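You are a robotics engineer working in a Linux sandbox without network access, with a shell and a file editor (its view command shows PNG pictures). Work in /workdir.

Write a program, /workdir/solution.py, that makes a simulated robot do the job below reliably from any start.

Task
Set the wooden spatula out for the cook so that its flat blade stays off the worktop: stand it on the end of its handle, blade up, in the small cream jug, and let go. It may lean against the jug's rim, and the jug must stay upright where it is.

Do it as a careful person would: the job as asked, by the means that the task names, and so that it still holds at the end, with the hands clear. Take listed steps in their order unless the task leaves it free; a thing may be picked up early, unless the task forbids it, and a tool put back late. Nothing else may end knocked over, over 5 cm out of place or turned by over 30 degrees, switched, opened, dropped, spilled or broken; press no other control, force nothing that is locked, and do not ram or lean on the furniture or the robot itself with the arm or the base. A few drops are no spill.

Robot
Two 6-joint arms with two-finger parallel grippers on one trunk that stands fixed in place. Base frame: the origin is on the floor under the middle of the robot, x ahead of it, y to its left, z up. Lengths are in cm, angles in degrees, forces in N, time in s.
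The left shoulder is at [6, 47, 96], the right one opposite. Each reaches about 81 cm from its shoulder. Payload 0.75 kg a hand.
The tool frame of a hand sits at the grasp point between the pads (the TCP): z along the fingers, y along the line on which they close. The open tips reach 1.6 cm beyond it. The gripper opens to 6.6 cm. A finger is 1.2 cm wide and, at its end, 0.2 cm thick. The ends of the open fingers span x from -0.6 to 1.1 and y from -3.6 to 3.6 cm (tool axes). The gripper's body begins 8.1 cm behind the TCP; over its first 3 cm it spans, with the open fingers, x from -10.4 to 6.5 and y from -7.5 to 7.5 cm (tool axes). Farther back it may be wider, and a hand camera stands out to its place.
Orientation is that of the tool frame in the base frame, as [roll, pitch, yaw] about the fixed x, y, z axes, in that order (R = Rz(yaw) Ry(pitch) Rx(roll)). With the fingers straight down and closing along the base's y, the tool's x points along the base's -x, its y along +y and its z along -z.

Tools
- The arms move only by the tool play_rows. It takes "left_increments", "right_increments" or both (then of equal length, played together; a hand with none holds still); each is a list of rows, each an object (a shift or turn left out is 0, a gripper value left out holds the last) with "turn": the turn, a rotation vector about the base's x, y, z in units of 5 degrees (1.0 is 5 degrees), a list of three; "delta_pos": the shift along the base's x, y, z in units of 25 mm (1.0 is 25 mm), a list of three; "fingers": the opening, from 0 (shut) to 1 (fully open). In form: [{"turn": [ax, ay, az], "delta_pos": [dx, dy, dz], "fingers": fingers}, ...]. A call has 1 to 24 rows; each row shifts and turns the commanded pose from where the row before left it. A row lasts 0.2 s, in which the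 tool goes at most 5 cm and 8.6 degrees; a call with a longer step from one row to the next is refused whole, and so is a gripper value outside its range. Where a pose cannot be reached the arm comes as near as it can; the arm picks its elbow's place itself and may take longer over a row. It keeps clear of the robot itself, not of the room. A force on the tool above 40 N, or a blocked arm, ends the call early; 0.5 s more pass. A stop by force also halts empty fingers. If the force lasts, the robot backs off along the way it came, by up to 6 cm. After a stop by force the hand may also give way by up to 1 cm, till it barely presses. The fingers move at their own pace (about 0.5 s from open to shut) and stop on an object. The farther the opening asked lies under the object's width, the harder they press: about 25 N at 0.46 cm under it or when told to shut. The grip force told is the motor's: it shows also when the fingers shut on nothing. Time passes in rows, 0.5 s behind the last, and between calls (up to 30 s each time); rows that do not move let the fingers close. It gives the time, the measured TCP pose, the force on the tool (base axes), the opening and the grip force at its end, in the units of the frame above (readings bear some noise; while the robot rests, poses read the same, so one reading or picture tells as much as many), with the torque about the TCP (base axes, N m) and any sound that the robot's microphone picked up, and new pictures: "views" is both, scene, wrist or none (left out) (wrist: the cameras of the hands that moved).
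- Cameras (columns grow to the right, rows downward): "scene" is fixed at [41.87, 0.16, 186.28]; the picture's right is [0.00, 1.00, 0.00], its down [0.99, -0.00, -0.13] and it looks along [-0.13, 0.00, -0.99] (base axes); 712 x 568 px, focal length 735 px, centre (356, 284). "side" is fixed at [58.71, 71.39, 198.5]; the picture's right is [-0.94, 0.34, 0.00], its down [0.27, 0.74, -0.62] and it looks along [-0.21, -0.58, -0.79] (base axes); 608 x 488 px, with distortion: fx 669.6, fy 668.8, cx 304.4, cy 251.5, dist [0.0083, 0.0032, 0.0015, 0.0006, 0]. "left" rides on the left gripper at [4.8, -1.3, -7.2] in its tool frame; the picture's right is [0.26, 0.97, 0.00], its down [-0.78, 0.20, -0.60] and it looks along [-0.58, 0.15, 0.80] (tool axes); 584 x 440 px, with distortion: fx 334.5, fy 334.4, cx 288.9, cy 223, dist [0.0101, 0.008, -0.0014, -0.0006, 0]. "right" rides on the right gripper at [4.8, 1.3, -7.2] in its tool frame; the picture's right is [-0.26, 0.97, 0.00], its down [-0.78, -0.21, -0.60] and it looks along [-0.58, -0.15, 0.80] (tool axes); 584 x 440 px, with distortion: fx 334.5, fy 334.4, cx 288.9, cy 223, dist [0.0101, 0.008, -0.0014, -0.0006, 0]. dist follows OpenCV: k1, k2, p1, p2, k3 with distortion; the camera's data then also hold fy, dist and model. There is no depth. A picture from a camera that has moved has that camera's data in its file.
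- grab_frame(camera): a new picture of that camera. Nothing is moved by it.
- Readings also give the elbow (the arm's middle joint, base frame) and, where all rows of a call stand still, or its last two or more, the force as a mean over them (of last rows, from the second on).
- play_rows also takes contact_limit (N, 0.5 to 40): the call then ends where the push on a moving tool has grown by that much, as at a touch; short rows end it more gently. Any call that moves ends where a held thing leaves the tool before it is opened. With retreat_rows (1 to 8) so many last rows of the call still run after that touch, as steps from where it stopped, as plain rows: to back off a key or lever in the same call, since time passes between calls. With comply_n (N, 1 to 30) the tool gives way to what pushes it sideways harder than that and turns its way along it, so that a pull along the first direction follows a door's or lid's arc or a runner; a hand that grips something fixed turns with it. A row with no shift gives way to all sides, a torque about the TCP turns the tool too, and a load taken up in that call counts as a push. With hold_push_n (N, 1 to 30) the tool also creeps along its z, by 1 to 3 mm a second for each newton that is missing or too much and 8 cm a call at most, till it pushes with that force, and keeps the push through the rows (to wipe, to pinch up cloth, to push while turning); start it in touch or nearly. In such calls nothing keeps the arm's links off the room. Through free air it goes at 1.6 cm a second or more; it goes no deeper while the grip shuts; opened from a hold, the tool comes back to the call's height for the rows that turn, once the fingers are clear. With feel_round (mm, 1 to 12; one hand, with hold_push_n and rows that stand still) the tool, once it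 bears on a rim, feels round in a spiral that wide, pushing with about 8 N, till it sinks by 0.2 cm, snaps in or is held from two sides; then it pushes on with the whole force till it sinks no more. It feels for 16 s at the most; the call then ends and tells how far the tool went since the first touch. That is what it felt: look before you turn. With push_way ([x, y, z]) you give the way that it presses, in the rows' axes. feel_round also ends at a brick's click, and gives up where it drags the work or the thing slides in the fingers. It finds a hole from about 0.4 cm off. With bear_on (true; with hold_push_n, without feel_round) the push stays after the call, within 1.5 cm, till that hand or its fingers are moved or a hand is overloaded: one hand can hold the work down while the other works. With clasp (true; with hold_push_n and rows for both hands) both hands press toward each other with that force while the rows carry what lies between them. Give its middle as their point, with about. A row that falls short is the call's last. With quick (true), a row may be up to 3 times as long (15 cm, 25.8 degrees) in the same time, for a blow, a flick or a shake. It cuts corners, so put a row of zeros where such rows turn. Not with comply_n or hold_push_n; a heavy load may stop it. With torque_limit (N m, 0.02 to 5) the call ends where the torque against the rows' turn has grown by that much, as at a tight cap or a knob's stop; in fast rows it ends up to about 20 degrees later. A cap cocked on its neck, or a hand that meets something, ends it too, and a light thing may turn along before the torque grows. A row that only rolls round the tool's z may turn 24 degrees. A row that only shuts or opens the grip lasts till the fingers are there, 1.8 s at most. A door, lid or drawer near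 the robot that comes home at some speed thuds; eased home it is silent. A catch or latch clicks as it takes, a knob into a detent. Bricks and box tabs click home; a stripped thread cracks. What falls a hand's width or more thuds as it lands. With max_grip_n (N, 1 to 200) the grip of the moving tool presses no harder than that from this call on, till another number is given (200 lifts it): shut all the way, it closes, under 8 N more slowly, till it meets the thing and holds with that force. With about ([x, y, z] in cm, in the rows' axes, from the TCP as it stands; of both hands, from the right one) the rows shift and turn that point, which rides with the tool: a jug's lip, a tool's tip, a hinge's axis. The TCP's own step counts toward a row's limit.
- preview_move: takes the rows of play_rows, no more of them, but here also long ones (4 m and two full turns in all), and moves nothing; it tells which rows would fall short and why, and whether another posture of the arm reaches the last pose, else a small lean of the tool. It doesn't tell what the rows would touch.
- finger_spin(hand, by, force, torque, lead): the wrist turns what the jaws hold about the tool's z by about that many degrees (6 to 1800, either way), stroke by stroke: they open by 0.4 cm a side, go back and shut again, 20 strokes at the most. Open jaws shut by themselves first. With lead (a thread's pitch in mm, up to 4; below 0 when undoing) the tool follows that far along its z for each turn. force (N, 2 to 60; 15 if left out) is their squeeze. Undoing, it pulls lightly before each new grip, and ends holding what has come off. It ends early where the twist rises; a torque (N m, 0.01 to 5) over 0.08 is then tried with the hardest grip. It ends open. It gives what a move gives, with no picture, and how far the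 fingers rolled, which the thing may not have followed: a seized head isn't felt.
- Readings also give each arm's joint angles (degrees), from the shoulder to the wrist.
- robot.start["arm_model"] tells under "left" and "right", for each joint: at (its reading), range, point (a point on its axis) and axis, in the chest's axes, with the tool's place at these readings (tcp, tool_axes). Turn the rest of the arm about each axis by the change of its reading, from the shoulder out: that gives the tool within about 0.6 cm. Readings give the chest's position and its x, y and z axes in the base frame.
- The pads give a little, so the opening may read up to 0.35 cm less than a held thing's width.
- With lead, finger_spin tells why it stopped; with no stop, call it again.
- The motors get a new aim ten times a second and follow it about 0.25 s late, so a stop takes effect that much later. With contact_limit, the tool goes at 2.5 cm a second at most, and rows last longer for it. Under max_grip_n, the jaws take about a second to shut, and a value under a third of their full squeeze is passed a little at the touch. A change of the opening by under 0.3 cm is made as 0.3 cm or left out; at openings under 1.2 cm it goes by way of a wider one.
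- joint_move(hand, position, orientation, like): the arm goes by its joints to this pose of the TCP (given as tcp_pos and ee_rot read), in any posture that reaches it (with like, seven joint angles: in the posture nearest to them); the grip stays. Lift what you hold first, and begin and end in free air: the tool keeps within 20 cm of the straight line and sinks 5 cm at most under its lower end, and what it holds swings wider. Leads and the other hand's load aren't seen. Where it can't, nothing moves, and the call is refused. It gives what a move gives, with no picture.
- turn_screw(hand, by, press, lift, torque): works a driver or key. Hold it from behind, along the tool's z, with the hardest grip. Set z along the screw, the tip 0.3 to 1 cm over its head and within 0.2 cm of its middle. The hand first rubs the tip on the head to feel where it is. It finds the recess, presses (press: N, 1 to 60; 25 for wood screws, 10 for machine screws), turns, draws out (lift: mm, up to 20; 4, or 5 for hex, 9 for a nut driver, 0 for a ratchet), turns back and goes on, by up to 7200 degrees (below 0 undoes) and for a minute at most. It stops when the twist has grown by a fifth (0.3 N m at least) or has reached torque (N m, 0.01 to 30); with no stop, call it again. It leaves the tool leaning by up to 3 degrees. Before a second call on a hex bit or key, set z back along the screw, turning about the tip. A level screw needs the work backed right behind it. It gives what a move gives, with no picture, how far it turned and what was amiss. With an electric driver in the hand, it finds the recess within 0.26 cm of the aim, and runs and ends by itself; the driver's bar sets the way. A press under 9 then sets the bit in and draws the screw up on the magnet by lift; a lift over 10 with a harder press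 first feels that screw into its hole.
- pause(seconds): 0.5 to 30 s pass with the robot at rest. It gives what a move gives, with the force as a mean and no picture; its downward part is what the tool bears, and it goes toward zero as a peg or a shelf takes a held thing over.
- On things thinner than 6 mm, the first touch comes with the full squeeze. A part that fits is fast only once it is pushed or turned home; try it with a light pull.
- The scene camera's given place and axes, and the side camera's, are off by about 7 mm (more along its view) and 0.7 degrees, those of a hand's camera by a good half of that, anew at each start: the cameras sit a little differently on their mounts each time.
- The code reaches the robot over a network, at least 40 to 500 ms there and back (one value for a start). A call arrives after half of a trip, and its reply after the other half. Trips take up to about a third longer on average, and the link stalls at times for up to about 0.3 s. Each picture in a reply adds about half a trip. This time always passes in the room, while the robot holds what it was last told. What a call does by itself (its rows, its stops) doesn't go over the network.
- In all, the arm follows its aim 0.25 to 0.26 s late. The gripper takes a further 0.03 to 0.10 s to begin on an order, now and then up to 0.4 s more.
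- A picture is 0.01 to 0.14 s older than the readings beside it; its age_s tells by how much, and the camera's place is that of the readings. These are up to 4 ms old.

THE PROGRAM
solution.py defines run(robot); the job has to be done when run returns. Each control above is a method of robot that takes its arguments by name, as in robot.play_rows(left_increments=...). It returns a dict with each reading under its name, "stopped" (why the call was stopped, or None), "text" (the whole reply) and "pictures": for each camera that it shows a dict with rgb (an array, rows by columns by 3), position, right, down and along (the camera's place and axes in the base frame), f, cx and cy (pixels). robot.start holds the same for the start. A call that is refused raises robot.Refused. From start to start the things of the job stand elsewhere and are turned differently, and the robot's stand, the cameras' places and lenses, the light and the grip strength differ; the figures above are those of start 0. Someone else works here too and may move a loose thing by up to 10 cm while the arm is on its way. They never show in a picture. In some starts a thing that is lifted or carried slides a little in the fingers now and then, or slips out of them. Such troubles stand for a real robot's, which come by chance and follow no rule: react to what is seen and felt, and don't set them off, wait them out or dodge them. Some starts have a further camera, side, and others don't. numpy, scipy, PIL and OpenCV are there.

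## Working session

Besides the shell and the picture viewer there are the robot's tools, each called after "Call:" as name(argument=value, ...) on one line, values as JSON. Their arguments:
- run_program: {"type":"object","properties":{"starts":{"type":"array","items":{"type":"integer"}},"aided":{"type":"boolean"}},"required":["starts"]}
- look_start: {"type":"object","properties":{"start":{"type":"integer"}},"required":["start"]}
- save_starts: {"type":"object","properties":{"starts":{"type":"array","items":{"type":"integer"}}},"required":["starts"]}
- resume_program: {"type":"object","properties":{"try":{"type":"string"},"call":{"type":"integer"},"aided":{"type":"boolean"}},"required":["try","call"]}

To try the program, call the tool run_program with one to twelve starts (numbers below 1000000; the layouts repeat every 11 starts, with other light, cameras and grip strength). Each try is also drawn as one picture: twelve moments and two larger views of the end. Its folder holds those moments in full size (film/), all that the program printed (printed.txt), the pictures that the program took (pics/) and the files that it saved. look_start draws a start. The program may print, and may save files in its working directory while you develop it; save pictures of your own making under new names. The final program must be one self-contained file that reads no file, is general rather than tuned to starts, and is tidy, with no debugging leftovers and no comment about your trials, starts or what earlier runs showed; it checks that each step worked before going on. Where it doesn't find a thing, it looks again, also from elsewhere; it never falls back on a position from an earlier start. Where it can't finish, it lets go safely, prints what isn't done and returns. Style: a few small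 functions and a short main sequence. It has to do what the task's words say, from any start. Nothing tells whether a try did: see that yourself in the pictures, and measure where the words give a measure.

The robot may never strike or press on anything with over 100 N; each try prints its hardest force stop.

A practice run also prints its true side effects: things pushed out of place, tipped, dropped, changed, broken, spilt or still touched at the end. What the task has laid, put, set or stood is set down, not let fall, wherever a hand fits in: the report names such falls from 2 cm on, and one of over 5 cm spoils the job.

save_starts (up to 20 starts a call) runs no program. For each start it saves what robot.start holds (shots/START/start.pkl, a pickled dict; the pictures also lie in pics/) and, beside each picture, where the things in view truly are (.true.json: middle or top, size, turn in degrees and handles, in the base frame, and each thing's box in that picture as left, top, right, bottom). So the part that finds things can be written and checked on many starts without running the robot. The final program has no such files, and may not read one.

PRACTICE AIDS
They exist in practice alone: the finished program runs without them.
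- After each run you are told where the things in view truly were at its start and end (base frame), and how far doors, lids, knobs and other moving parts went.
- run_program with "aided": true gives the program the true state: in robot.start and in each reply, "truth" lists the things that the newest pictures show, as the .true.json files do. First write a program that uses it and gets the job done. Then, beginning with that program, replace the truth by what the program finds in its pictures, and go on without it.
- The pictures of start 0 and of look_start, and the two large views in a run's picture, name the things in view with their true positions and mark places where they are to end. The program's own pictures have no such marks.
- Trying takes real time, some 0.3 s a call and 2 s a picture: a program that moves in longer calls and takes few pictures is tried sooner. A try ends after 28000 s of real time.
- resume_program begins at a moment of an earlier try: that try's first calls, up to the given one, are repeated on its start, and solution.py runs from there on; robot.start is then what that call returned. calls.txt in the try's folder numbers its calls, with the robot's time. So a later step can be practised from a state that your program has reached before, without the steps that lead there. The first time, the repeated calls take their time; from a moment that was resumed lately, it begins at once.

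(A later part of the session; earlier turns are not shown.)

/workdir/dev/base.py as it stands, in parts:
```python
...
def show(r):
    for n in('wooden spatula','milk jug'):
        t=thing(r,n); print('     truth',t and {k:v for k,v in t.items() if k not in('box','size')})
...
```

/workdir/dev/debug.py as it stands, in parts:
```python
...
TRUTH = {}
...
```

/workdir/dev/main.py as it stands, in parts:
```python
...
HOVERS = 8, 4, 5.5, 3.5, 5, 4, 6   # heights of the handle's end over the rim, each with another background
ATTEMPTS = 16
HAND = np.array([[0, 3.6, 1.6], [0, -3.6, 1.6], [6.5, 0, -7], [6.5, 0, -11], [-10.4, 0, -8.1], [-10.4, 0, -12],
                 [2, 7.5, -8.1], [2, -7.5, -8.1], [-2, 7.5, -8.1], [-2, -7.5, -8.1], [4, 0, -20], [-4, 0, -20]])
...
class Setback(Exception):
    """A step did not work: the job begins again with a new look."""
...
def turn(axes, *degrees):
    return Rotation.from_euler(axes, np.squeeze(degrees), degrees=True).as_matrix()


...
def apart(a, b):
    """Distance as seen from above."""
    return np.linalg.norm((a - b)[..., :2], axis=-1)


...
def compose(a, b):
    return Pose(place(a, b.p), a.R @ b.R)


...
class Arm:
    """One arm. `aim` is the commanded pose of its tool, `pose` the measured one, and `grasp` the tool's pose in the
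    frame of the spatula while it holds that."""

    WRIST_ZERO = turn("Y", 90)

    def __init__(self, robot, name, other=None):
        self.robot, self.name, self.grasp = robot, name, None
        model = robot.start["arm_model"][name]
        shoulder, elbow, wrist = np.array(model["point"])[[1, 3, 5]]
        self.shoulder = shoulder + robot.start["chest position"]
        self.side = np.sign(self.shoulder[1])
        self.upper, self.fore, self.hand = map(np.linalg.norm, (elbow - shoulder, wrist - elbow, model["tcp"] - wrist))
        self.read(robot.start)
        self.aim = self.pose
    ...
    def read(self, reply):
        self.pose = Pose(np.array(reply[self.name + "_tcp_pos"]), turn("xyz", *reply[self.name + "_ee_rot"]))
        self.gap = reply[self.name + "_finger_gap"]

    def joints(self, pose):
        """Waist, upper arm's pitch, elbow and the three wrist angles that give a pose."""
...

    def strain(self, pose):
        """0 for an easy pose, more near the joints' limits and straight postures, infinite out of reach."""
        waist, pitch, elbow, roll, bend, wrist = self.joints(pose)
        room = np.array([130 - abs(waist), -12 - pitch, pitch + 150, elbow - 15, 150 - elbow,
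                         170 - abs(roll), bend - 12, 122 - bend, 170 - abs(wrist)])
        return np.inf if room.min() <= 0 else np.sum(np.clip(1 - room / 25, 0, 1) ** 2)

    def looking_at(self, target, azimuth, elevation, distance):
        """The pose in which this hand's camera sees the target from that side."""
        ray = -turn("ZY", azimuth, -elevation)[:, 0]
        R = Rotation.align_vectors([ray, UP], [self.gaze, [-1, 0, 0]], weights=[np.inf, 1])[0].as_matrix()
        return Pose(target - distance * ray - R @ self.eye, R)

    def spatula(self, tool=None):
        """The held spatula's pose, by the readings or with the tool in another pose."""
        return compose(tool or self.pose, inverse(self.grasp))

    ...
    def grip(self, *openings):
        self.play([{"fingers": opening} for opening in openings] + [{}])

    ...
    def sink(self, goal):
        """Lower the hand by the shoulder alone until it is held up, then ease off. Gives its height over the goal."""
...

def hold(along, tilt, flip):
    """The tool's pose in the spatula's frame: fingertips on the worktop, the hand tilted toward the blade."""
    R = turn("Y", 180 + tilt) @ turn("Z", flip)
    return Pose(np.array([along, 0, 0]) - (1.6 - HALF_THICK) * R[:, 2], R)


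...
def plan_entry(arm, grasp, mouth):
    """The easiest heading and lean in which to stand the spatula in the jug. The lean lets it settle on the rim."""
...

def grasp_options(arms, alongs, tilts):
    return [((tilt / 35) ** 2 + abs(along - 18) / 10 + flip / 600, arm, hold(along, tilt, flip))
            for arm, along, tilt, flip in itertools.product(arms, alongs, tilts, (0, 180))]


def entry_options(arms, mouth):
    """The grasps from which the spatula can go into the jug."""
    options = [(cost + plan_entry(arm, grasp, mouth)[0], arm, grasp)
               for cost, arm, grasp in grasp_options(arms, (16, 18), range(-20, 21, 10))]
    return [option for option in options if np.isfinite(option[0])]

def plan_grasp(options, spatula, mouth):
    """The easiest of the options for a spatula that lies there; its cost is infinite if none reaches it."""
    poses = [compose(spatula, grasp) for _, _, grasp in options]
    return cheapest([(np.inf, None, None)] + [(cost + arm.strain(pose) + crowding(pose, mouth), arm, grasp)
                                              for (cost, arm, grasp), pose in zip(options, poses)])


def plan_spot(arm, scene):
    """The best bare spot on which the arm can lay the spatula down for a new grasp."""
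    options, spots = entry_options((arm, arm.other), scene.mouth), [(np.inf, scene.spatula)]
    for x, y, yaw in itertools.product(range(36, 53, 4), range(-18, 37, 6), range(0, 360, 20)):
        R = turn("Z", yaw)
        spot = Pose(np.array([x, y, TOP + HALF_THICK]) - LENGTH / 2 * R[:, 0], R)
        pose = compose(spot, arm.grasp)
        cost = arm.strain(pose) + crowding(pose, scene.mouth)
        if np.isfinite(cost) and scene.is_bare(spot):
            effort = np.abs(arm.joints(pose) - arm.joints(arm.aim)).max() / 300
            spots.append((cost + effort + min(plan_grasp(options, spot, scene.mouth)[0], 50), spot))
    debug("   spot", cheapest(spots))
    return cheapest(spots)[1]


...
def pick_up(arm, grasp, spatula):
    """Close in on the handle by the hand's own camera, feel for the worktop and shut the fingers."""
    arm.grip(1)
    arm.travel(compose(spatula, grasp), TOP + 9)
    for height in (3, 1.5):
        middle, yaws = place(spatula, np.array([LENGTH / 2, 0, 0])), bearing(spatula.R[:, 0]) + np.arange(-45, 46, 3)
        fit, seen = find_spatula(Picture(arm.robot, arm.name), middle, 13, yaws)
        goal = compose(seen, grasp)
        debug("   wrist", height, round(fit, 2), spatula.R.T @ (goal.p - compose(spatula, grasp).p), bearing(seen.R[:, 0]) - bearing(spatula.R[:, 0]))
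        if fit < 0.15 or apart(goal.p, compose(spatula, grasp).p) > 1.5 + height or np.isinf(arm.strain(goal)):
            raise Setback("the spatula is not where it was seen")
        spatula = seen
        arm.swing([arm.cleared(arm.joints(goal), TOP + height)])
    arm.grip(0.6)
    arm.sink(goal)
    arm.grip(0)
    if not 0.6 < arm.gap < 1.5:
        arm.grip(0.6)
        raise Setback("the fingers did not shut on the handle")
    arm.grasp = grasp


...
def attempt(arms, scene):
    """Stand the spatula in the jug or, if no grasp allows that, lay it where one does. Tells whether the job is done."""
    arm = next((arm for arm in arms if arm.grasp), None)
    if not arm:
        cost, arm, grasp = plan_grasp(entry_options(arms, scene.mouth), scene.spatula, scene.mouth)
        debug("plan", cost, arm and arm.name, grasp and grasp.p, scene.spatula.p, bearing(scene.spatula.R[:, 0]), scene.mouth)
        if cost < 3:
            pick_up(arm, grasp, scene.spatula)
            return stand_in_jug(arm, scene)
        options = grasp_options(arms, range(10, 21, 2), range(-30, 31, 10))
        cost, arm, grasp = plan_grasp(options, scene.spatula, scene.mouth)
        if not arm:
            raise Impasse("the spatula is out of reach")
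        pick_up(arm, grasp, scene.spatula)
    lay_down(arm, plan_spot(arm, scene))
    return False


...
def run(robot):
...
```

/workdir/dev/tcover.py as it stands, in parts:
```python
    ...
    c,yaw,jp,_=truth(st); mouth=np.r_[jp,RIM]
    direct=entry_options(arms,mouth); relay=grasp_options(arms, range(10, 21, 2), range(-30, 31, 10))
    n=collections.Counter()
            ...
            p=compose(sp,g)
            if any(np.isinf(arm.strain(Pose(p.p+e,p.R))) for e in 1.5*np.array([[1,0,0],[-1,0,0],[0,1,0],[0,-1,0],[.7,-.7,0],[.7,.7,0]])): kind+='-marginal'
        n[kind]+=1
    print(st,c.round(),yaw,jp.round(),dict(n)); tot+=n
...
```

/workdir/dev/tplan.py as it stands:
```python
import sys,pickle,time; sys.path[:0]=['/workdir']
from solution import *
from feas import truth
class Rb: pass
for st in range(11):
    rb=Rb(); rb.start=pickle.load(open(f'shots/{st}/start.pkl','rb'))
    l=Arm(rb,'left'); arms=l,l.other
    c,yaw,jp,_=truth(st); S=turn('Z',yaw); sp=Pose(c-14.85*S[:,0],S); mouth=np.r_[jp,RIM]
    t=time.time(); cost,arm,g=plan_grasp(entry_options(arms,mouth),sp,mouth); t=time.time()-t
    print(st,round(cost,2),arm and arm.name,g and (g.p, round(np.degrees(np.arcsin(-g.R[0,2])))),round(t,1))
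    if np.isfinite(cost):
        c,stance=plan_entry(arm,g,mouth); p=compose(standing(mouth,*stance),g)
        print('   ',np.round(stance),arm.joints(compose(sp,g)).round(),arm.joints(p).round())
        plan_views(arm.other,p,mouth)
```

```bash
cd /workdir && cp dev/main.py dev/main_v2.py && python3 - <<'EOF'
s=open('dev/main.py').read()
s=s.replace('''def hold(along, tilt, flip):
    """The tool's pose in the spatula's frame: fingertips on the worktop, the hand tilted toward the blade."""
    R = turn("Y", 180 + tilt) @ turn("Z", flip)
''','''def hold(along, tilt, bank, flip):
    """The tool's pose in the spatula's frame: fingertips on the worktop, tilted toward the blade, banked sideways."""
    R = turn("XYZ", bank, 180 + tilt, flip)
''')
s=s.replace('''def grasp_options(arms, alongs, tilts):
    return [((tilt / 35) ** 2 + abs(along - 18) / 10 + flip / 600, arm, hold(along, tilt, flip))
            for arm, along, tilt, flip in itertools.product(arms, alongs, tilts, (0, 180))]


def entry_options(arms, mouth):
    """The grasps from which the spatula can go into the jug."""
    options = [(cost + plan_entry(arm, grasp, mouth)[0], arm, grasp)
               for cost, arm, grasp in grasp_options(arms, (16, 18), range(-20, 21, 10))]
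''','''def grasp_options(arms, alongs, tilts, banks):
    return [((tilt / 35) ** 2 + abs(bank) / 20 + abs(along - 18) / 10 + flip / 600, arm, hold(along, tilt, bank, flip))
            for arm, along, tilt, bank, flip in itertools.product(arms, alongs, tilts, banks, (0, 180))]


def entry_options(arms, mouth, banks):
    """The grasps from which the spatula can go into the jug."""
    options = [(cost + plan_entry(arm, grasp, mouth)[0], arm, grasp)
               for cost, arm, grasp in grasp_options(arms, (16, 18), range(-20, 21, 10), banks)]
''')
s=s.replace("entry_options((arm, arm.other), scene.mouth)","entry_options((arm, arm.other), scene.mouth, [0])")
s=s.replace("plan_grasp(entry_options(arms, scene.mouth), scene.spatula","plan_grasp(entry_options(arms, scene.mouth, BANKS), scene.spatula")
s=s.replace("grasp_options(arms, range(10, 21, 2), range(-30, 31, 10))","grasp_options(arms, range(10, 21, 2), range(-30, 31, 10), BANKS)")
s=s.replace("ATTEMPTS = 16\n","BANKS = -16, 0, 16          # sideways leans of the grasping hand, for room beside the jug and for reach\nATTEMPTS = 16\n")
s=s.replace('''    def strain(self, pose):
        """0 for an easy pose, more near the joints' limits and straight postures, infinite out of reach."""
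        waist, pitch, elbow, roll, bend, wrist = self.joints(pose)
        room = np.array([130 - abs(waist), -12 - pitch, pitch + 150, elbow - 15, 150 - elbow,
                         170 - abs(roll), bend - 12, 122 - bend, 170 - abs(wrist)])
        return np.inf if room.min() <= 0 else np.sum(np.clip(1 - room / 25, 0, 1) ** 2)
''','''    def room(self, pose):
        """How far the joints are from their limits and from straight postures."""
        waist, pitch, elbow, roll, bend, wrist = self.joints(pose)
        return np.array([135 - abs(waist), -5 - pitch, pitch + 155, (elbow - 8) / 3, 155 - elbow,
                         175 - abs(roll), bend - 6, 126 - bend, 175 - abs(wrist)])

    def strain(self, pose):
        """0 for an easy pose, more as the joints' room shrinks, infinite where none is left for corrections."""
        room = self.room(pose) - 6
        return np.inf if room.min() <= 0 else np.sum(np.clip(1 - room / [25, 25, 25, 6, 25, 25, 25, 25, 25], 0, 1) ** 2)
''')
s=s.replace("or np.isinf(arm.strain(goal)):\n            raise Setback(\"the spatula is not where","or arm.room(goal).min() < 0:\n            raise Setback(\"the spatula is not where")
s=s.replace('''    arm.grip(0.6)
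    arm.sink(goal)
    arm.grip(0)
''','''    for opening in (0.6, 0.27):
        arm.grip(opening)
        arm.sink(goal)
    arm.grip(0)
''')
open('dev/main.py','w').write(s)
EOF
sed -i 's/entry_options(arms,mouth)/entry_options(arms,mouth,BANKS)/; s/range(-30, 31, 10))/range(-30, 31, 10),BANKS)/; s/np.isinf(arm.strain(Pose(p.p+e,p.R)))/arm.room(Pose(p.p+e,p.R)).min()<0/; s/        n\[kind\]+=1/        n[kind+("-bank" if g and abs(g.R[1,2])>.1 else "")]+=1/' dev/tcover.py
sed -i 's/entry_options(arms,mouth)/entry_options(arms,mouth,BANKS)/' dev/tplan.py
cat dev/main.py dev/debug.py > solution.py; time python3 dev/tcover.py; python3 dev/tplan.py
```

```text
0 [44. 18. 93.] -143.0 [ 37. -12.] {'direct': 59, 'direct-bank': 1}
1 [48. 19. 93.] 99.0 [51. -6.] {'direct': 60}
2 [46. 25. 93.] 51.0 [39. -4.] {'direct': 60}
3 [45. 16. 93.] -166.0 [45. -3.] {'direct-bank': 30, 'direct': 30}
4 [39. 21. 93.] -99.0 [ 49. -15.] {'direct': 60}
5 [47. 27. 93.] -101.0 [ 51. -12.] {'direct': 58, 'direct-bank': 2}
6 [40.  9. 93.] -102.0 [ 37. -13.] {'direct': 51, 'direct-bank': 9}
7 [50. 18. 93.] 89.0 [49. -4.] {'direct': 59, 'direct-bank': 1}
8 [43. 26. 93.] 115.0 [47. -5.] {'direct': 60}
9 [40. 13. 93.] -68.0 [ 48. -11.] {'direct': 60}
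10 [52. 12. 93.] -94.0 [ 40. -19.] {'direct-bank': 28, 'relay-bank': 16, 'direct': 15, 'relay': 1}
Counter({'direct': 572, 'direct-bank': 71, 'relay-bank': 16, 'relay': 1})
0 0.36 left (array([18.  ,  0.  ,  1.05]), 0) 2.5
    [-92.  -8.] [-41. -53.  66.   0.  77. 102.] [-52. -45.  52. -86.  40.  92.]
   views ((180, 28, 37), (260, 20, 37))
1 0.42 left (array([18.  ,  0.  ,  1.05]), 0) 2.5
    [-80.  -8.] [ -31.  -53.   65.    0.   78. -130.] [-40. -37.  39. -79.  40.  83.]
   views ((180, 28, 37), (260, 20, 37))
2 0.38 left (array([18.  ,  0.  ,  1.05]), 0) 2.8
    [-87.  -8.] [-26. -56.  70.  -0.  76. -77.] [-45. -58.  73. -95.  42. 104.]
   views ((180, 28, 37), (260, 20, 37))
3 0.43 left (array([18.18,  0.  ,  1.03]), 10) 2.6
    [-82.  -8.] [-45. -56.  71.   9.  70. 119.] [-41. -52.  57. -68.  42.  77.]
   views ((180, 28, 37), (260, 20, 37))
4 0.65 left (array([18.18,  0.  ,  1.03]), 10) 2.1
    [-76.   8.] [-46. -57.  73.   8.  81.  51.] [-47. -37.  43. -96.  29.  98.]
   views ((170, 28, 37), (250, 20, 37))
5 0.64 left (array([18.18,  0.  ,  1.03]), 10) 2.1
    [-73.   8.] [-33. -53.  65.   9.  81.  66.] [-44. -40.  47. -99.  29. 102.]
   views ((170, 28, 37), (250, 20, 37))
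6 0.91 left (array([18.  ,  0.  ,  1.05]), 0) 2.1
    [-83.   8.] [ -51.  -41.   46.   -0.   86. -129.] [ -53.  -52.   75. -134.   43.  -42.]
   views ((170, 28, 37), (250, 20, 37))
7 0.36 left (array([18.  ,  0.  ,  1.05]), 0) 2.1
    [-80.  -8.] [ -30.  -47.   55.    0.   82. -119.] [-39. -46.  54. -87.  40.  93.]
   views ((180, 28, 37), (260, 20, 37))
8 0.36 left (array([18.  ,  0.  ,  1.05]), 0) 2.1
    [-82.  -8.] [ -27.  -67.   86.    0.   70. -142.] [-41. -45.  53. -86.  40.  92.]
   views ((180, 28, 37), (260, 20, 37))
9 0.51 left (array([18.  ,  0.  ,  1.05]), 0) 2.1
    [-74.  -8.] [-46. -46.  54.   0.  82.  22.] [-47. -37.  39. -75.  27.  77.]
   views ((170, 28, 37), (250, 20, 37))
10 1.83 left (array([18.  , -0.29,  1.01]), 0) 2.1
    [-62.   8.] [-43. -35.  36.  10.  77.  50.] [ -69.  -40.   55.  134.   32. -137.]
   views ((180, 36, 37), (260, 20, 37))
real	0m54.183s
user	0m53.620s
sys	0m0.198s
```

```bash
cd /workdir && python3 - <<'EOF'
s=open('dev/main.py').read()
a=s.index("    def room(self, pose):"); b=s.index("    def looking_at(")
s=s[:a]+'''    def room(self, pose):
        """How far each joint is from its limits and from straight postures."""
        q = self.joints(pose)
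        return np.minimum(q - self.LOW, self.HIGH - q)

    def strain(self, pose):
        """0 for an easy pose, more as the joints' room shrinks, infinite where none is to spare for corrections."""
        room = self.room(pose) - self.SPARE
        return np.inf if room.min() <= 0 else np.sum(np.clip(1 - room / 22, 0, 1) ** 2)

'''+s[b:]
s=s.replace('''    WRIST_ZERO = turn("Y", 90)
''','''    WRIST_ZERO = turn("Y", 90)
    LOW, HIGH, SPARE = np.array([[-135, -155, 8, -175, 7, -175], [135, -7, 168, 175, 126, 175], [5, 5, 18, 5, 5, 5]])
''')
s=s.replace('''        if fit < 0.15 or apart(goal.p, compose(spatula, grasp).p) > 1.5 + height or arm.room(goal).min() < 0:
''','''        moved = apart(goal.p, compose(spatula, grasp).p) > 1.5 + height or seen.R[:, 0] @ spatula.R[:, 0] < 0.98
        if fit < 0.15 or moved or arm.room(goal).min() < 0:
''')
open('dev/main.py','w').write(s)
EOF
cat dev/main.py dev/debug.py > solution.py; python3 dev/tplan.py
```

```text
0 0.33 left (array([18.18,  0.  ,  1.03]), 10) 2.7
    [-82.  -8.] [-45. -55.  69.  10.  75.  95.] [-55. -48.  51. -58.  31.  63.]
   views ((180, 36, 37), (260, 20, 37))
1 0.4 left (array([18.  ,  0.  ,  1.05]), 0) 2.5
    [-70.  -8.] [ -31.  -53.   65.    0.   78. -130.] [-43. -42.  48. -83.  27.  86.]
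   views ((180, 28, 37), (260, 20, 37))
2 0.38 left (array([18.  ,  0.  ,  1.05]), 0) 2.6
    [-87.  -8.] [-26. -56.  70.  -0.  76. -77.] [-45. -58.  73. -95.  42. 104.]
   views ((180, 28, 37), (260, 28, 37))
3 0.42 left (array([18.18,  0.  ,  1.03]), 10) 2.5
    [-72.  -8.] [-45. -56.  71.   9.  70. 119.] [-45. -56.  63. -66.  29.  72.]
   views ((180, 20, 37), (260, 20, 37))
4 0.65 left (array([18.18,  0.  ,  1.03]), 10) 2.5
    [-76.   8.] [-46. -57.  73.   8.  81.  51.] [-47. -37.  43. -96.  29.  98.]
   views ((170, 28, 37), (250, 20, 37))
5 0.59 left (array([18.18,  0.  ,  1.03]), 10) 2.4
    [-73.   8.] [-33. -53.  65.   9.  81.  66.] [-44. -40.  47. -99.  29. 102.]
   views ((170, 28, 37), (250, 20, 37))
6 0.92 left (array([17.82,  0.  ,  1.03]), -10) 2.2
    [-83.  -8.] [-48. -46.  55.  -8.  75.  56.] [ -55.  -46.   62. -120.   32.  124.]
   views ((180, 36, 37), (260, 20, 37))
7 0.33 left (array([18.18,  0.  ,  1.03]), 10) 1.6
    [-70.  -8.] [ -26.  -50.   62.   -9.   74. -113.] [-43. -49.  53. -59.  30.  64.]
   views ((180, 28, 37), (260, 20, 37))
8 0.33 left (array([18.18,  0.  ,  1.03]), 10) 2.5
    [-72.  -8.] [ -24.  -71.   94.   -8.   60. -136.] [-45. -49.  52. -58.  30.  63.]
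   views ((180, 28, 37), (260, 20, 37))
9 0.54 left (array([18.  ,  0.  ,  1.05]), 0) 1.8
    [-74.  -8.] [-46. -46.  54.   0.  82.  22.] [-47. -37.  39. -75.  27.  77.]
   views ((170, 28, 37), (250, 28, 37))
10 1.9 left (array([18.  , -0.29,  1.01]), 0) 1.8
    [-62.   8.] [-43. -35.  36.  10.  77.  50.] [ -69.  -40.   55.  134.   32. -137.]
   views ((180, 36, 37), (260, 20, 37))
```

Call:
run_program(starts=[113,120,10,21], aided=true)

```text
start 113: the program ran to its end; ended at 155 s after 78 calls; force stops 0; side effects: none; picture: runs/012_start113/film.png
truly, at the start (base frame, cm): wooden spatula middle [45.4, 16.2, 92.9], turned -166.0 degrees; milk jug top [45.0, -3.0, 93.1], turned 21.0 degrees; milk jug middle [46.7, -2.3, 97.3], turned 21.0 degrees; clear clip box middle [69.0, 14.9, 96.9], turned -90.0 degrees
truly, at the end (base frame, cm): wooden spatula middle [45.3, -7.2, 106.6], turned -82.0 degrees; milk jug top [45.0, -3.0, 93.1], turned 21.0 degrees; milk jug middle [46.7, -2.3, 97.3], turned 21.0 degrees; kitchen scale tare button middle [63.9, -37.6, 94.2], slid to -0.0 (shut 0.0, open 0.2); clear clip box middle [69.0, 14.9, 96.9], turned -90.0 degrees; kitchen scale middle [72.5, -32.1, 93.2], turned -90.0 degrees; grey-blue bowl middle [70.0, -8.1, 96.5], turned -90.0 degrees
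truly, parts that move: kitchen scale tare button slides from 0 (shut) to 2 (open) mm: -0 at the start, -0 to -0 on the way, -0 at the end; front lid clip turns from 0 (shut) to 90 (open) degrees: 0 at the start, 0 to 0 on the way, 0 at the end
      t=136.2 r p=[ 19.05  -2.43 115.08] err=[-0.  -0.3  0.3] gap=6.59 F=[-0.6, -12.0, -5.2] q=[ 87  11  66 -34  88  80]  
   jug [0.7, 0.67] [ 43.79  -4.87 100.68]
   handle 4.46 [ 43.52  -6.88 107.85] [-0.02 -0.15  0.99]
   TRUTH wooden spatula [45.3, -7.2, 106.6] -82.0 64
      t=141.6 l p=[ 43.08  -4.03 111.37] err=[-0.3  0.1  0.7] gap=6.55 F=[1.6, -2.7, 1.0] q=[ 47  20  79  66  26 -76]  
      t=145.8 l p=[ 36.77  14.51 113.2 ] err=[ 0.2 -0.2 -0.5] gap=6.55 F=[12.7, -9.6, 1.8] q=[ 30 -12 115  74  40 -89]  
   jug [0.72, 0.67] [ 43.78  -4.87 100.68]
   handle 4.43 [ 42.73  -9.38 106.73] [-0.07 -0.4   0.91]
      t=148.6 r p=[ 19.01  -2.23 115.03] err=[-0.  -0.1  0.3] gap=6.59 F=[0.7, -6.5, -1.9] q=[ 88  11  66 -34  88  80]  
      t=154.3 r p=[ 40.83 -28.59 115.38] err=[-0.1 -0.2  0.6] gap=6.59 F=[-6.2, -1.2, -0.5] q=[ 10   4  74  37  99 -66]  
   jug [0.52, 0.49] [ 44.78  -2.59 103.87]
   handle 4.57 [ 47.45  -3.19 110.82] [ 0.23 -0.05  0.97]
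Done: the spatula stands in the jug.
............................................................................................................................................................................................................................................................................................................................................................................................................................................................................................................................................................................................................................................................................................................................................................................................................................................................................................................................................................................................................................................................................................................................................................................................................................................................................................................................................................................................................................................................................................................................................................

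start 120: the program ran to its end; ended at 219 s after 106 calls; force stops 0; side effects: none; picture: runs/012_start120/film.png
truly, at the start (base frame, cm): wooden spatula middle [52.2, 12.1, 92.9], turned -94.0 degrees; milk jug middle [39.0, -17.5, 97.3], turned 142.0 degrees; hob two zone key middle [43.9, 100.0, 92.9], slid to -0.0 (shut 0.0, open 0.2); oven function knob middle [33.9, 83.7, 74.9], turned to 135.0 degrees (shut 0.0, open 315.0); hob one zone key middle [43.9, 104.0, 92.9], slid to -0.0 (shut 0.0, open 0.2)
truly, at the end (base frame, cm): wooden spatula middle [38.9, -14.7, 106.7], turned 114.0 degrees; milk jug top [40.4, -18.6, 93.1], turned 142.0 degrees; milk jug middle [39.0, -17.5, 97.3], turned 142.0 degrees; grey-blue bowl middle [70.0, -30.3, 96.5], turned -90.0 degrees
truly, parts that move: hob two zone key slides from 0 (shut) to 2 (open) mm: -0 at the start, -0 to -0 on the way, -0 at the end; oven function knob turns from 0 (shut) to 315 (open) degrees: 135 at the start, 135 to 135 on the way, 135 at the end; hob one zone key slides from 0 (shut) to 2 (open) mm: -0 at the start, -0 to -0 on the way, -0 at the end; front lid clip turns from 0 (shut) to 90 (open) degrees: 0 at the start, 0 to 0 on the way, 0 at the end; left lid clip turns from 0 (shut) to 90 (open) degrees: 0 at the start, 0 to 0 on the way, 0 at the end; cutlery drawer slides from 0 (shut) to 420 (open) mm: 0 at the start, 0 to 0 on the way, 0 at the end
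     t=201.0 r p=[ 18.27 -15.43 122.08] err=[-0.2 -0.4  0.4] gap=6.6 F=[-1.4, -9.6, -9.3] q=[ 80  -6  68 -20 106  80]  
   jug [0.54, 0.49] [ 38.37 -18.22 102.84]
   handle 4.41 [ 38.55 -16.25 110.13] [0.01 0.06 1.  ]
   TRUTH wooden spatula [38.9, -14.7, 106.7] 114.0 64
      t=206.1 l p=[ 41.28 -13.39 111.51] err=[0.1 0.1 0.2] gap=6.6 F=[2.4, -2.3, 2.1] q=[  64   33   70 -132   23  -41]  
      t=210.3 l p=[ 27.66   0.38 113.84] err=[ 0.3 -0.6 -0.5] gap=6.6 F=[6.2, -15.0, -0.3] q=[  76    0  115 -130   38  -39]  
   jug [0.56, 0.51] [ 38.36 -18.2  102.84]
   handle 4.45 [ 37.75 -13.48 108.81] [-0.02  0.41  0.91]
      t=213.2 r p=[ 18.28 -15.31 122.13] err=[-0.2 -0.3  0.5] gap=6.6 F=[-0.7, -6.3, -4.9] q=[ 80  -5  67 -20 106  80]  
      t=218.8 r p=[ 31.87 -44.2  115.54] err=[-0.  -0.1  0.9] gap=6.6 F=[0.8, 1.4, 4.2] q=[-20 -16  96  37 109 -84]  
   jug [0.55, 0.52] [ 41.25 -18.83 104.15]
   handle 4.32 [ 38.41 -18.03 111.02] [-0.24  0.07  0.97]
Done: the spatula stands in the jug.
.........................................................................................................................................................................................................................................................................................................................................................................................................................................................................................................................................................................................................................................................................................................................................................................................................................................................................................................................................................................................................................................................................................................................................................................................................................................................................................................................................................................................................................................................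...................................................................................................

start 10: the program ran to its end; ended at 384 s after 181 calls; force stops 4, the hardest at 40 N; side effects: none; picture: runs/012_start10/film.png
truly, at the start (base frame, cm): wooden spatula middle [52.2, 12.1, 92.9], turned -94.0 degrees; milk jug top [40.4, -18.6, 93.1], turned 142.0 degrees; milk jug middle [39.0, -17.5, 97.3], turned 142.0 degrees; hob three zone key middle [43.9, 96.0, 92.9], slid to -0.0 (shut 0.0, open 0.2); hob two zone key middle [43.9, 100.0, 92.9], slid to -0.0 (shut 0.0, open 0.2); oven function knob middle [33.9, 83.7, 74.9], turned to 135.0 degrees (shut 0.0, open 315.0); hob one zone key middle [43.9, 104.0, 92.9], slid to -0.0 (shut 0.0, open 0.2)
truly, at the end (base frame, cm): wooden spatula middle [40.1, -14.4, 106.6], turned 92.0 degrees; milk jug top [40.4, -18.6, 93.1], turned 142.0 degrees; milk jug middle [39.0, -17.5, 97.3], turned 142.0 degrees; clear clip box middle [69.0, -7.3, 96.9], turned -90.0 degrees; grey-blue bowl middle [70.0, -30.3, 96.5], turned -90.0 degrees
truly, parts that move: hob three zone key slides from 0 (shut) to 2 (open) mm: -0 at the start, -0 to -0 on the way, -0 at the end; hob two zone key slides from 0 (shut) to 2 (open) mm: -0 at the start, -0 to -0 on the way, -0 at the end; oven function knob turns from 0 (shut) to 315 (open) degrees: 135 at the start, 135 to 135 on the way, 135 at the end; hob one zone key slides from 0 (shut) to 2 (open) mm: -0 at the start, -0 to -0 on the way, -0 at the end; front lid clip turns from 0 (shut) to 90 (open) degrees: 0 at the start, 0 to 0 on the way, 0 at the end; left lid clip turns from 0 (shut) to 90 (open) degrees: 0 at the start,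 0 to 0 on the way, 0 at the end; cutlery drawer slides from 0 (shut) to 420 (open) mm: 0 at the start, 0 to 0 on the way, 0 at the end
     t=366.1 r p=[ 18.1  -13.75 122.09] err=[0.1 0.1 0.4] gap=3.92 F=[-2.3, -16.1, -19.3] q=[ 81  -1  62 -20 108  81]  
   jug [0.54, 0.48] [ 38.33 -17.95 101.84]
   handle 4.16 [ 38.56 -15.59 108.58] [0.02 0.14 0.99]
   TRUTH wooden spatula [40.1, -14.4, 106.6] 92.0 116
      t=371.3 l p=[ 41.41 -13.36 111.57] err=[-0.6  0.   0.1] gap=6.59 F=[-2.5, 2.0, 4.3] q=[  52   38   68  135   40 -132]  
      t=375.7 l p=[ 38.94   5.91 113.68] err=[-0.2 -0.5 -0.8] gap=6.59 F=[12.7, -11.7, -2.3] q=[  37    9  111  128   58 -132]  
   jug [0.55, 0.5] [ 38.38 -17.9  101.8 ]
   handle 4.43 [ 38.11 -13.42 107.95] [0.   0.38 0.92]
      t=378.2 r p=[ 18.12 -13.64 122.16] err=[0.1 0.2 0.4] gap=3.92 F=[0.9, -3.6, -0.6] q=[ 81  -1  62 -20 108  81]  
      t=383.6 r p=[ 31.36 -42.95 115.65] err=[-0.  -0.   0.9] gap=3.92 F=[2.0, 1.8, 5.2] q=[-18 -18  98  37 107 -82]  
   jug [0.56, 0.51] [ 41.03 -18.42 103.27]
   handle 4.29 [ 39.27 -17.83 110.48] [-0.13  0.05  0.99]
Done: the spatula stands in the jug.
.................................................................................................................................................................................................................................................................................................................................................................................................................................................................................................................................................................................................................................................................................................................................................................................................................................................................................................................................................................................................................................................................................................................................................................................................................................................................................................................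...........................................................................................................................................................................................................................................

start 21: the program ran to its end; ended at 142 s after 76 calls; force stops 0; side effects: none; picture: runs/012_start21/film.png
truly, at the start (base frame, cm): wooden spatula middle [52.2, 12.1, 92.9], turned -94.0 degrees; milk jug top [40.4, -18.6, 93.1], turned 142.0 degrees; milk jug middle [39.0, -17.5, 97.3], turned 142.0 degrees; oven function knob middle [33.9, 83.7, 74.9], turned to 135.0 degrees (shut 0.0, open 315.0); hob one zone key middle [43.9, 104.0, 92.9], slid to -0.0 (shut 0.0, open 0.2); clear clip box middle [69.0, -7.3, 96.9], turned -90.0 degrees
truly, at the end (base frame, cm): wooden spatula middle [39.0, -14.6, 106.6], turned 108.0 degrees; milk jug top [40.4, -18.6, 93.1], turned 142.0 degrees; milk jug middle [39.0, -17.5, 97.3], turned 142.0 degrees; grey-blue bowl middle [70.0, -30.3, 96.5], turned -90.0 degrees
truly, parts that move: oven function knob turns from 0 (shut) to 315 (open) degrees: 135 at the start, 135 to 135 on the way, 135 at the end; hob one zone key slides from 0 (shut) to 2 (open) mm: -0 at the start, -0 to -0 on the way, -0 at the end; front lid clip turns from 0 (shut) to 90 (open) degrees: 0 at the start, 0 to 0 on the way, 0 at the end; left lid clip turns from 0 (shut) to 90 (open) degrees: 0 at the start, 0 to 0 on the way, 0 at the end; cutlery drawer slides from 0 (shut) to 420 (open) mm: 0 at the start, 0 to 0 on the way, 0 at the end; kitchen scale tare button slides from 0 (shut) to 2 (open) mm: -0 at the start, -0 to -0 on the way, -0 at the end
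=125.8 r p=[ 18.26 -14.56 122.09] err=[-0.1 -0.4  0.4] gap=6.6 F=[-1.9, -13.4, -14.6] q=[ 80  -4  66 -20 106  80]  
   jug [0.58, 0.53] [ 39.41 -18.32 102.07]
   handle 3.65 [ 39.64 -16.45 109.37] [0.01 0.06 1.  ]
   TRUTH wooden spatula [39.0, -14.6, 106.6] 108.0 116
      t=130.2 l p=[ 40.93 -13.44 110.02] err=[-0.1 -0.2 -0.1] gap=6.58 F=[1.1, -3.0, 3.4] q=[  65   35   72 -137   28  -34]  
      t=134.2 l p=[ 27.24   0.27 112.07] err=[ 0.1 -0.8 -1.1] gap=6.58 F=[5.3, -15.3, 0.1] q=[  77    2  118 -133   43  -34]  
   jug [0.58, 0.53] [ 39.41 -18.31 102.08]
   handle 4.34 [ 38.93 -13.56 108.04] [-0.01  0.41  0.91]
      t=136.4 r p=[ 18.25 -14.41 122.2 ] err=[-0.1 -0.2  0.5] gap=6.6 F=[-0.6, -2.6, -0.4] q=[ 80  -4  65 -20 106  80]  
      t=141.8 r p=[ 31.55 -43.35 115.63] err=[-0.2 -0.2  0.9] gap=6.6 F=[1.6, 1.3, 6.2] q=[-18 -16  96  37 108 -82]  
   jug [0.6, 0.55] [ 41.39 -17.84 103.8 ]
   handle 4.12 [ 38.69 -17.03 110.75] [-0.21  0.07  0.97]
Done: the spatula stands in the jug.
.........................................................................................................................................................................................................................................................................................................................................................................................................................................................................................................................................................................................................................................................................................................................................................................................................................................................................................................................................................................................................................................................................................................................................................................................................................................................................................................................................................................................................................................................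...................................................................................................
```

```bash
cd /workdir && cat > show.sh <<'EOF'
#!/bin/bash
# show.sh run... : the log without the moves
for r in "$@"; do echo "== $r"; grep -v '^      t=.*\]  $\|^\.\.\.\|TRUTH wood\|support\|^   handle\|^   jug\|^   turned\|^   hover\|^   views' runs/$r/printed.txt | cut -c1-190; done
EOF
./show.sh 012_start10 012_start120 012_start21 012_start113
```

```text
== 012_start10
   TRUTH milk jug [39.0, -17.5, 97.3] 142.0 0
plan 2.0 left [16.   -0.29  1.01] [53.58 26.58 92.85] -94.42 [ 40.48 -18.49 102.3 ]
   wrist 3 0.44 [-0.29 -0.71  0.  ] 0.75
   wrist 1.5 0.41 [0.39 0.18 0.  ] 0.0
   touched 0.5
   touched 0.16
Setback: the fingers did not shut on the handle
plan 1.85 right [18.36 -0.27  0.95] [45.66 21.48 92.85] -90.77 [ 40.6  -17.95 102.3 ]
   wrist 3 0.46 [-3.15 -0.44 -0.  ] -0.75
   wrist 1.5 0.47 [-0.65  0.13  0.  ] 0.0
   touched 1.38
      t=121.4 r p=[44.71  6.58 95.  ] err=[0. 0. 0.] gap=2.56 F=[-15.9, -23.2, -7.1] q=[ 54  55  27   0  74 -38] stopped in row 1 (right hand): the force on the tool passed its limit at 40 N
Setback: stopped in row 1 (right hand): the force on the tool passed its limit at 40 N (the readings are from after the stop); the commanded pose is now the measured one
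plan 1.81 right [18.36 -0.27  0.95] [45.23 20.78 92.85] -90.31 [ 40.56 -17.94 102.3 ]
   wrist 3 0.44 [-3.86 -0.31  0.  ] -1.5
   wrist 1.5 0.45 [-0.1   0.15  0.  ] 0.0
   touched 1.43
   touched 1.07
   entry 0.2 (np.float64(40.08345338227243), -8)
      t=182.9 r p=[44.74  6.55 98.88] err=[0. 0. 0.] gap=1.04 F=[4.0, 6.7, 6.6] q=[ 54  49  32  -1  69 -36] stopped in row 4 (right hand): the force on the tool passed its limit at 40 N (the
Setback: stopped in row 4 (right hand): the force on the tool passed its limit at 40 N (the readings are from after the stop); the commanded pose is now the measured one
      t=186.8 r p=[ 44.64   6.35 100.5 ] err=[0. 0. 0.] gap=1.04 F=[4.0, 6.4, 7.6] q=[ 54  47  33  -2  69 -36] stopped in row 3 (right hand): the force on the tool passed its limit at 40 N (
Setback: stopped in row 3 (right hand): the force on the tool passed its limit at 40 N (the readings are from after the stop); the commanded pose is now the measured one
   spot (np.float64(1.666331596873267), Pose(p=array([42.58, 26.62, 92.85]), R=array([[-0.17,  0.98,  0.  ],
       [-0.98, -0.17,  0.  ],
       [ 0.  ,  0.  ,  1.  ]])))
   touched 1.03
      t=239.8 r p=[39.16  8.44 97.67] err=[0. 0. 0.] gap=3.92 F=[-9.6, -17.9, -2.9] q=[ 62  45  40  -9  67 -19] stopped in row 4 (right hand): the force on the tool passed its limit at 40 N 
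Setback: stopped in row 4 (right hand): the force on the tool passed its limit at 40 N (the readings are from after the stop); the commanded pose is now the measured one
plan 0.92 left [18.    0.    1.05] [42.72 23.35 92.85] -99.11 [ 40.61 -17.93 102.3 ]
   wrist 3 0.34 [ 0.02 -1.1   0.  ] -0.75
   wrist 1.5 0.34 [-0.11  0.38  0.  ] 0.75
   touched 0.34
   touched 0.25
   entry 0.86 (np.float64(-81.95508718185052), 8)
   sight [-2.44 -0.25  6.62] misfit 0.16 axis [-0.18  0.26  0.95]
   TRUE offset [-2.15  0.13  6.47] error [-0.28 -0.38  0.15] axis error [-0.07 -2.06  0.6 ]
   L [19.3   0.01  1.06]
   off course [-1.86 -0.73  0.  ]
   sight [-0.82 -0.23  3.92] misfit 0.08 axis [-0.11  0.28  0.95]
   TRUE offset [-0.62  0.13  3.98] error [-0.2  -0.36 -0.06] axis error [ 0.88 -2.57  0.93]
   L [19.4   0.05  1.11]
   off course [-0.48 -0.33  0.  ]
   touched 0.14
Done: the spatula stands in the jug.
== 012_start120
   TRUTH milk jug [39.0, -17.5, 97.3] 142.0 0
plan 2.27 left [16.   -0.29  1.01] [53.16 25.12 92.85] -93.18 [ 40.63 -20.31 102.3 ]
   wrist 3 0.22 [-2.26 -1.02 -0.  ] -2.25
   wrist 1.5 0.3 [-0.18  0.06  0.  ] 3.75
   touched 0.5
   touched 0.12
   entry 0.91 (np.float64(-62.76996430544725), 8)
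      t=65.1 l p=[ 49.69  13.07 110.6 ] err=[0. 0. 0.] gap=0.0 F=[-5.2, 4.8, -4.9] q=[ 42  20  59 -11  71 -47] stopped in row 1 (left hand): the held thing left the tool; the commanded pose 
Setback: the spatula slipped out of the fingers
plan 2.43 left [16.   -0.29  1.01] [56.59 26.48 92.85] -97.5 [ 41.12 -19.12 102.3 ]
   wrist 3 0.37 [-0.66 -0.27 -0.  ] 0.75
   wrist 1.5 0.37 [0.33 0.19 0.  ] 0.0
   touched 0.5
   touched 0.15
   entry 0.6 (np.float64(-62.01602519573243), 8)
   sight [-0.55 -2.77  6.2 ] misfit 0.31 axis [-0.21  0.32  0.92]
   TRUE offset [-0.09 -2.57  6.11] error [-0.46 -0.2   0.08] axis error [ 0.02 -1.47  0.53]
   L [18.41 -0.31  1.05]
   off course [-0.38 -3.3  -0.  ]
   sight [0.04 0.27 4.32] misfit 0.18 axis [-0.11  0.27  0.96]
   TRUE offset [0.16 0.65 4.31] error [-0.12 -0.39  0.01] axis error [ 0.54 -1.24  0.43]
   L [18.62 -0.25  1.11]
   off course [ 0.15 -0.01  0.  ]
   touched 0.29
Done: the spatula stands in the jug.
== 012_start21
   TRUTH milk jug [39.0, -17.5, 97.3] 142.0 0
plan 2.17 left [16.   -0.29  1.01] [54.15 26.29 92.85] -93.95 [ 40.97 -18.25 102.3 ]
   wrist 3 0.47 [-0.38 -1.62  0.  ] 0.75
   wrist 1.5 0.45 [-0.17  0.36  0.  ] 0.75
   touched 0.51
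   touched 0.14
   entry 0.6 (np.float64(-61.8115966254301), 8)
   sight [-0.83 -1.49  6.56] misfit 0.49 axis [-0.21  0.29  0.94]
   TRUE offset [-0.75 -1.2   6.66] error [-0.08 -0.3  -0.09] axis error [-0.79 -2.27  0.57]
   L [17.2  -0.42  1.01]
   off course [-0.63 -2.11 -0.  ]
   sight [-0.68  0.06  3.51] misfit 0.12 axis [-0.05  0.28  0.96]
   TRUE offset [-0.58  0.55  3.49] error [-0.1  -0.48  0.02] axis error [ 2.48 -1.14  0.54]
   L [17.16 -0.36  1.02]
   off course [-0.63 -0.12  0.  ]
   touched 0.37
Done: the spatula stands in the jug.
== 012_start113
   TRUTH milk jug [46.7, -2.3, 97.3] 21.0 0
plan 0.42 left [18.18  0.    1.03] [60.93 20.27 92.85] -167.37 [ 45.67  -2.19 102.3 ]
   wrist 3 0.45 [0.81 1.06 0.  ] -0.75
   wrist 1.5 0.39 [0. 0. 0.] 0.0
   touched 0.09
   touched 0.05
   entry 0.3 (np.float64(-71.11971416589479), -8)
   sight [0.07 1.84 8.27] misfit 0.32 axis [-0.08  0.1   0.99]
   TRUE offset [-0.64  1.83  8.23] error [0.71 0.   0.04] axis error [2.85 0.97 0.22]
   L [17.94  0.02  0.93]
   off course [1.43 0.29 0.  ]
   sight [-0.88  1.12  4.04] misfit 0.39 axis [-0.1   0.03  0.99]
   TRUE offset [-1.49  1.01  3.92] error [0.61 0.11 0.12] axis error [2.55 0.89 0.3 ]
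   L [18.22 -0.04  0.87]
   off course [-0.19  0.13  0.  ]
   touched 0.04
Done: the spatula stands in the jug.
```

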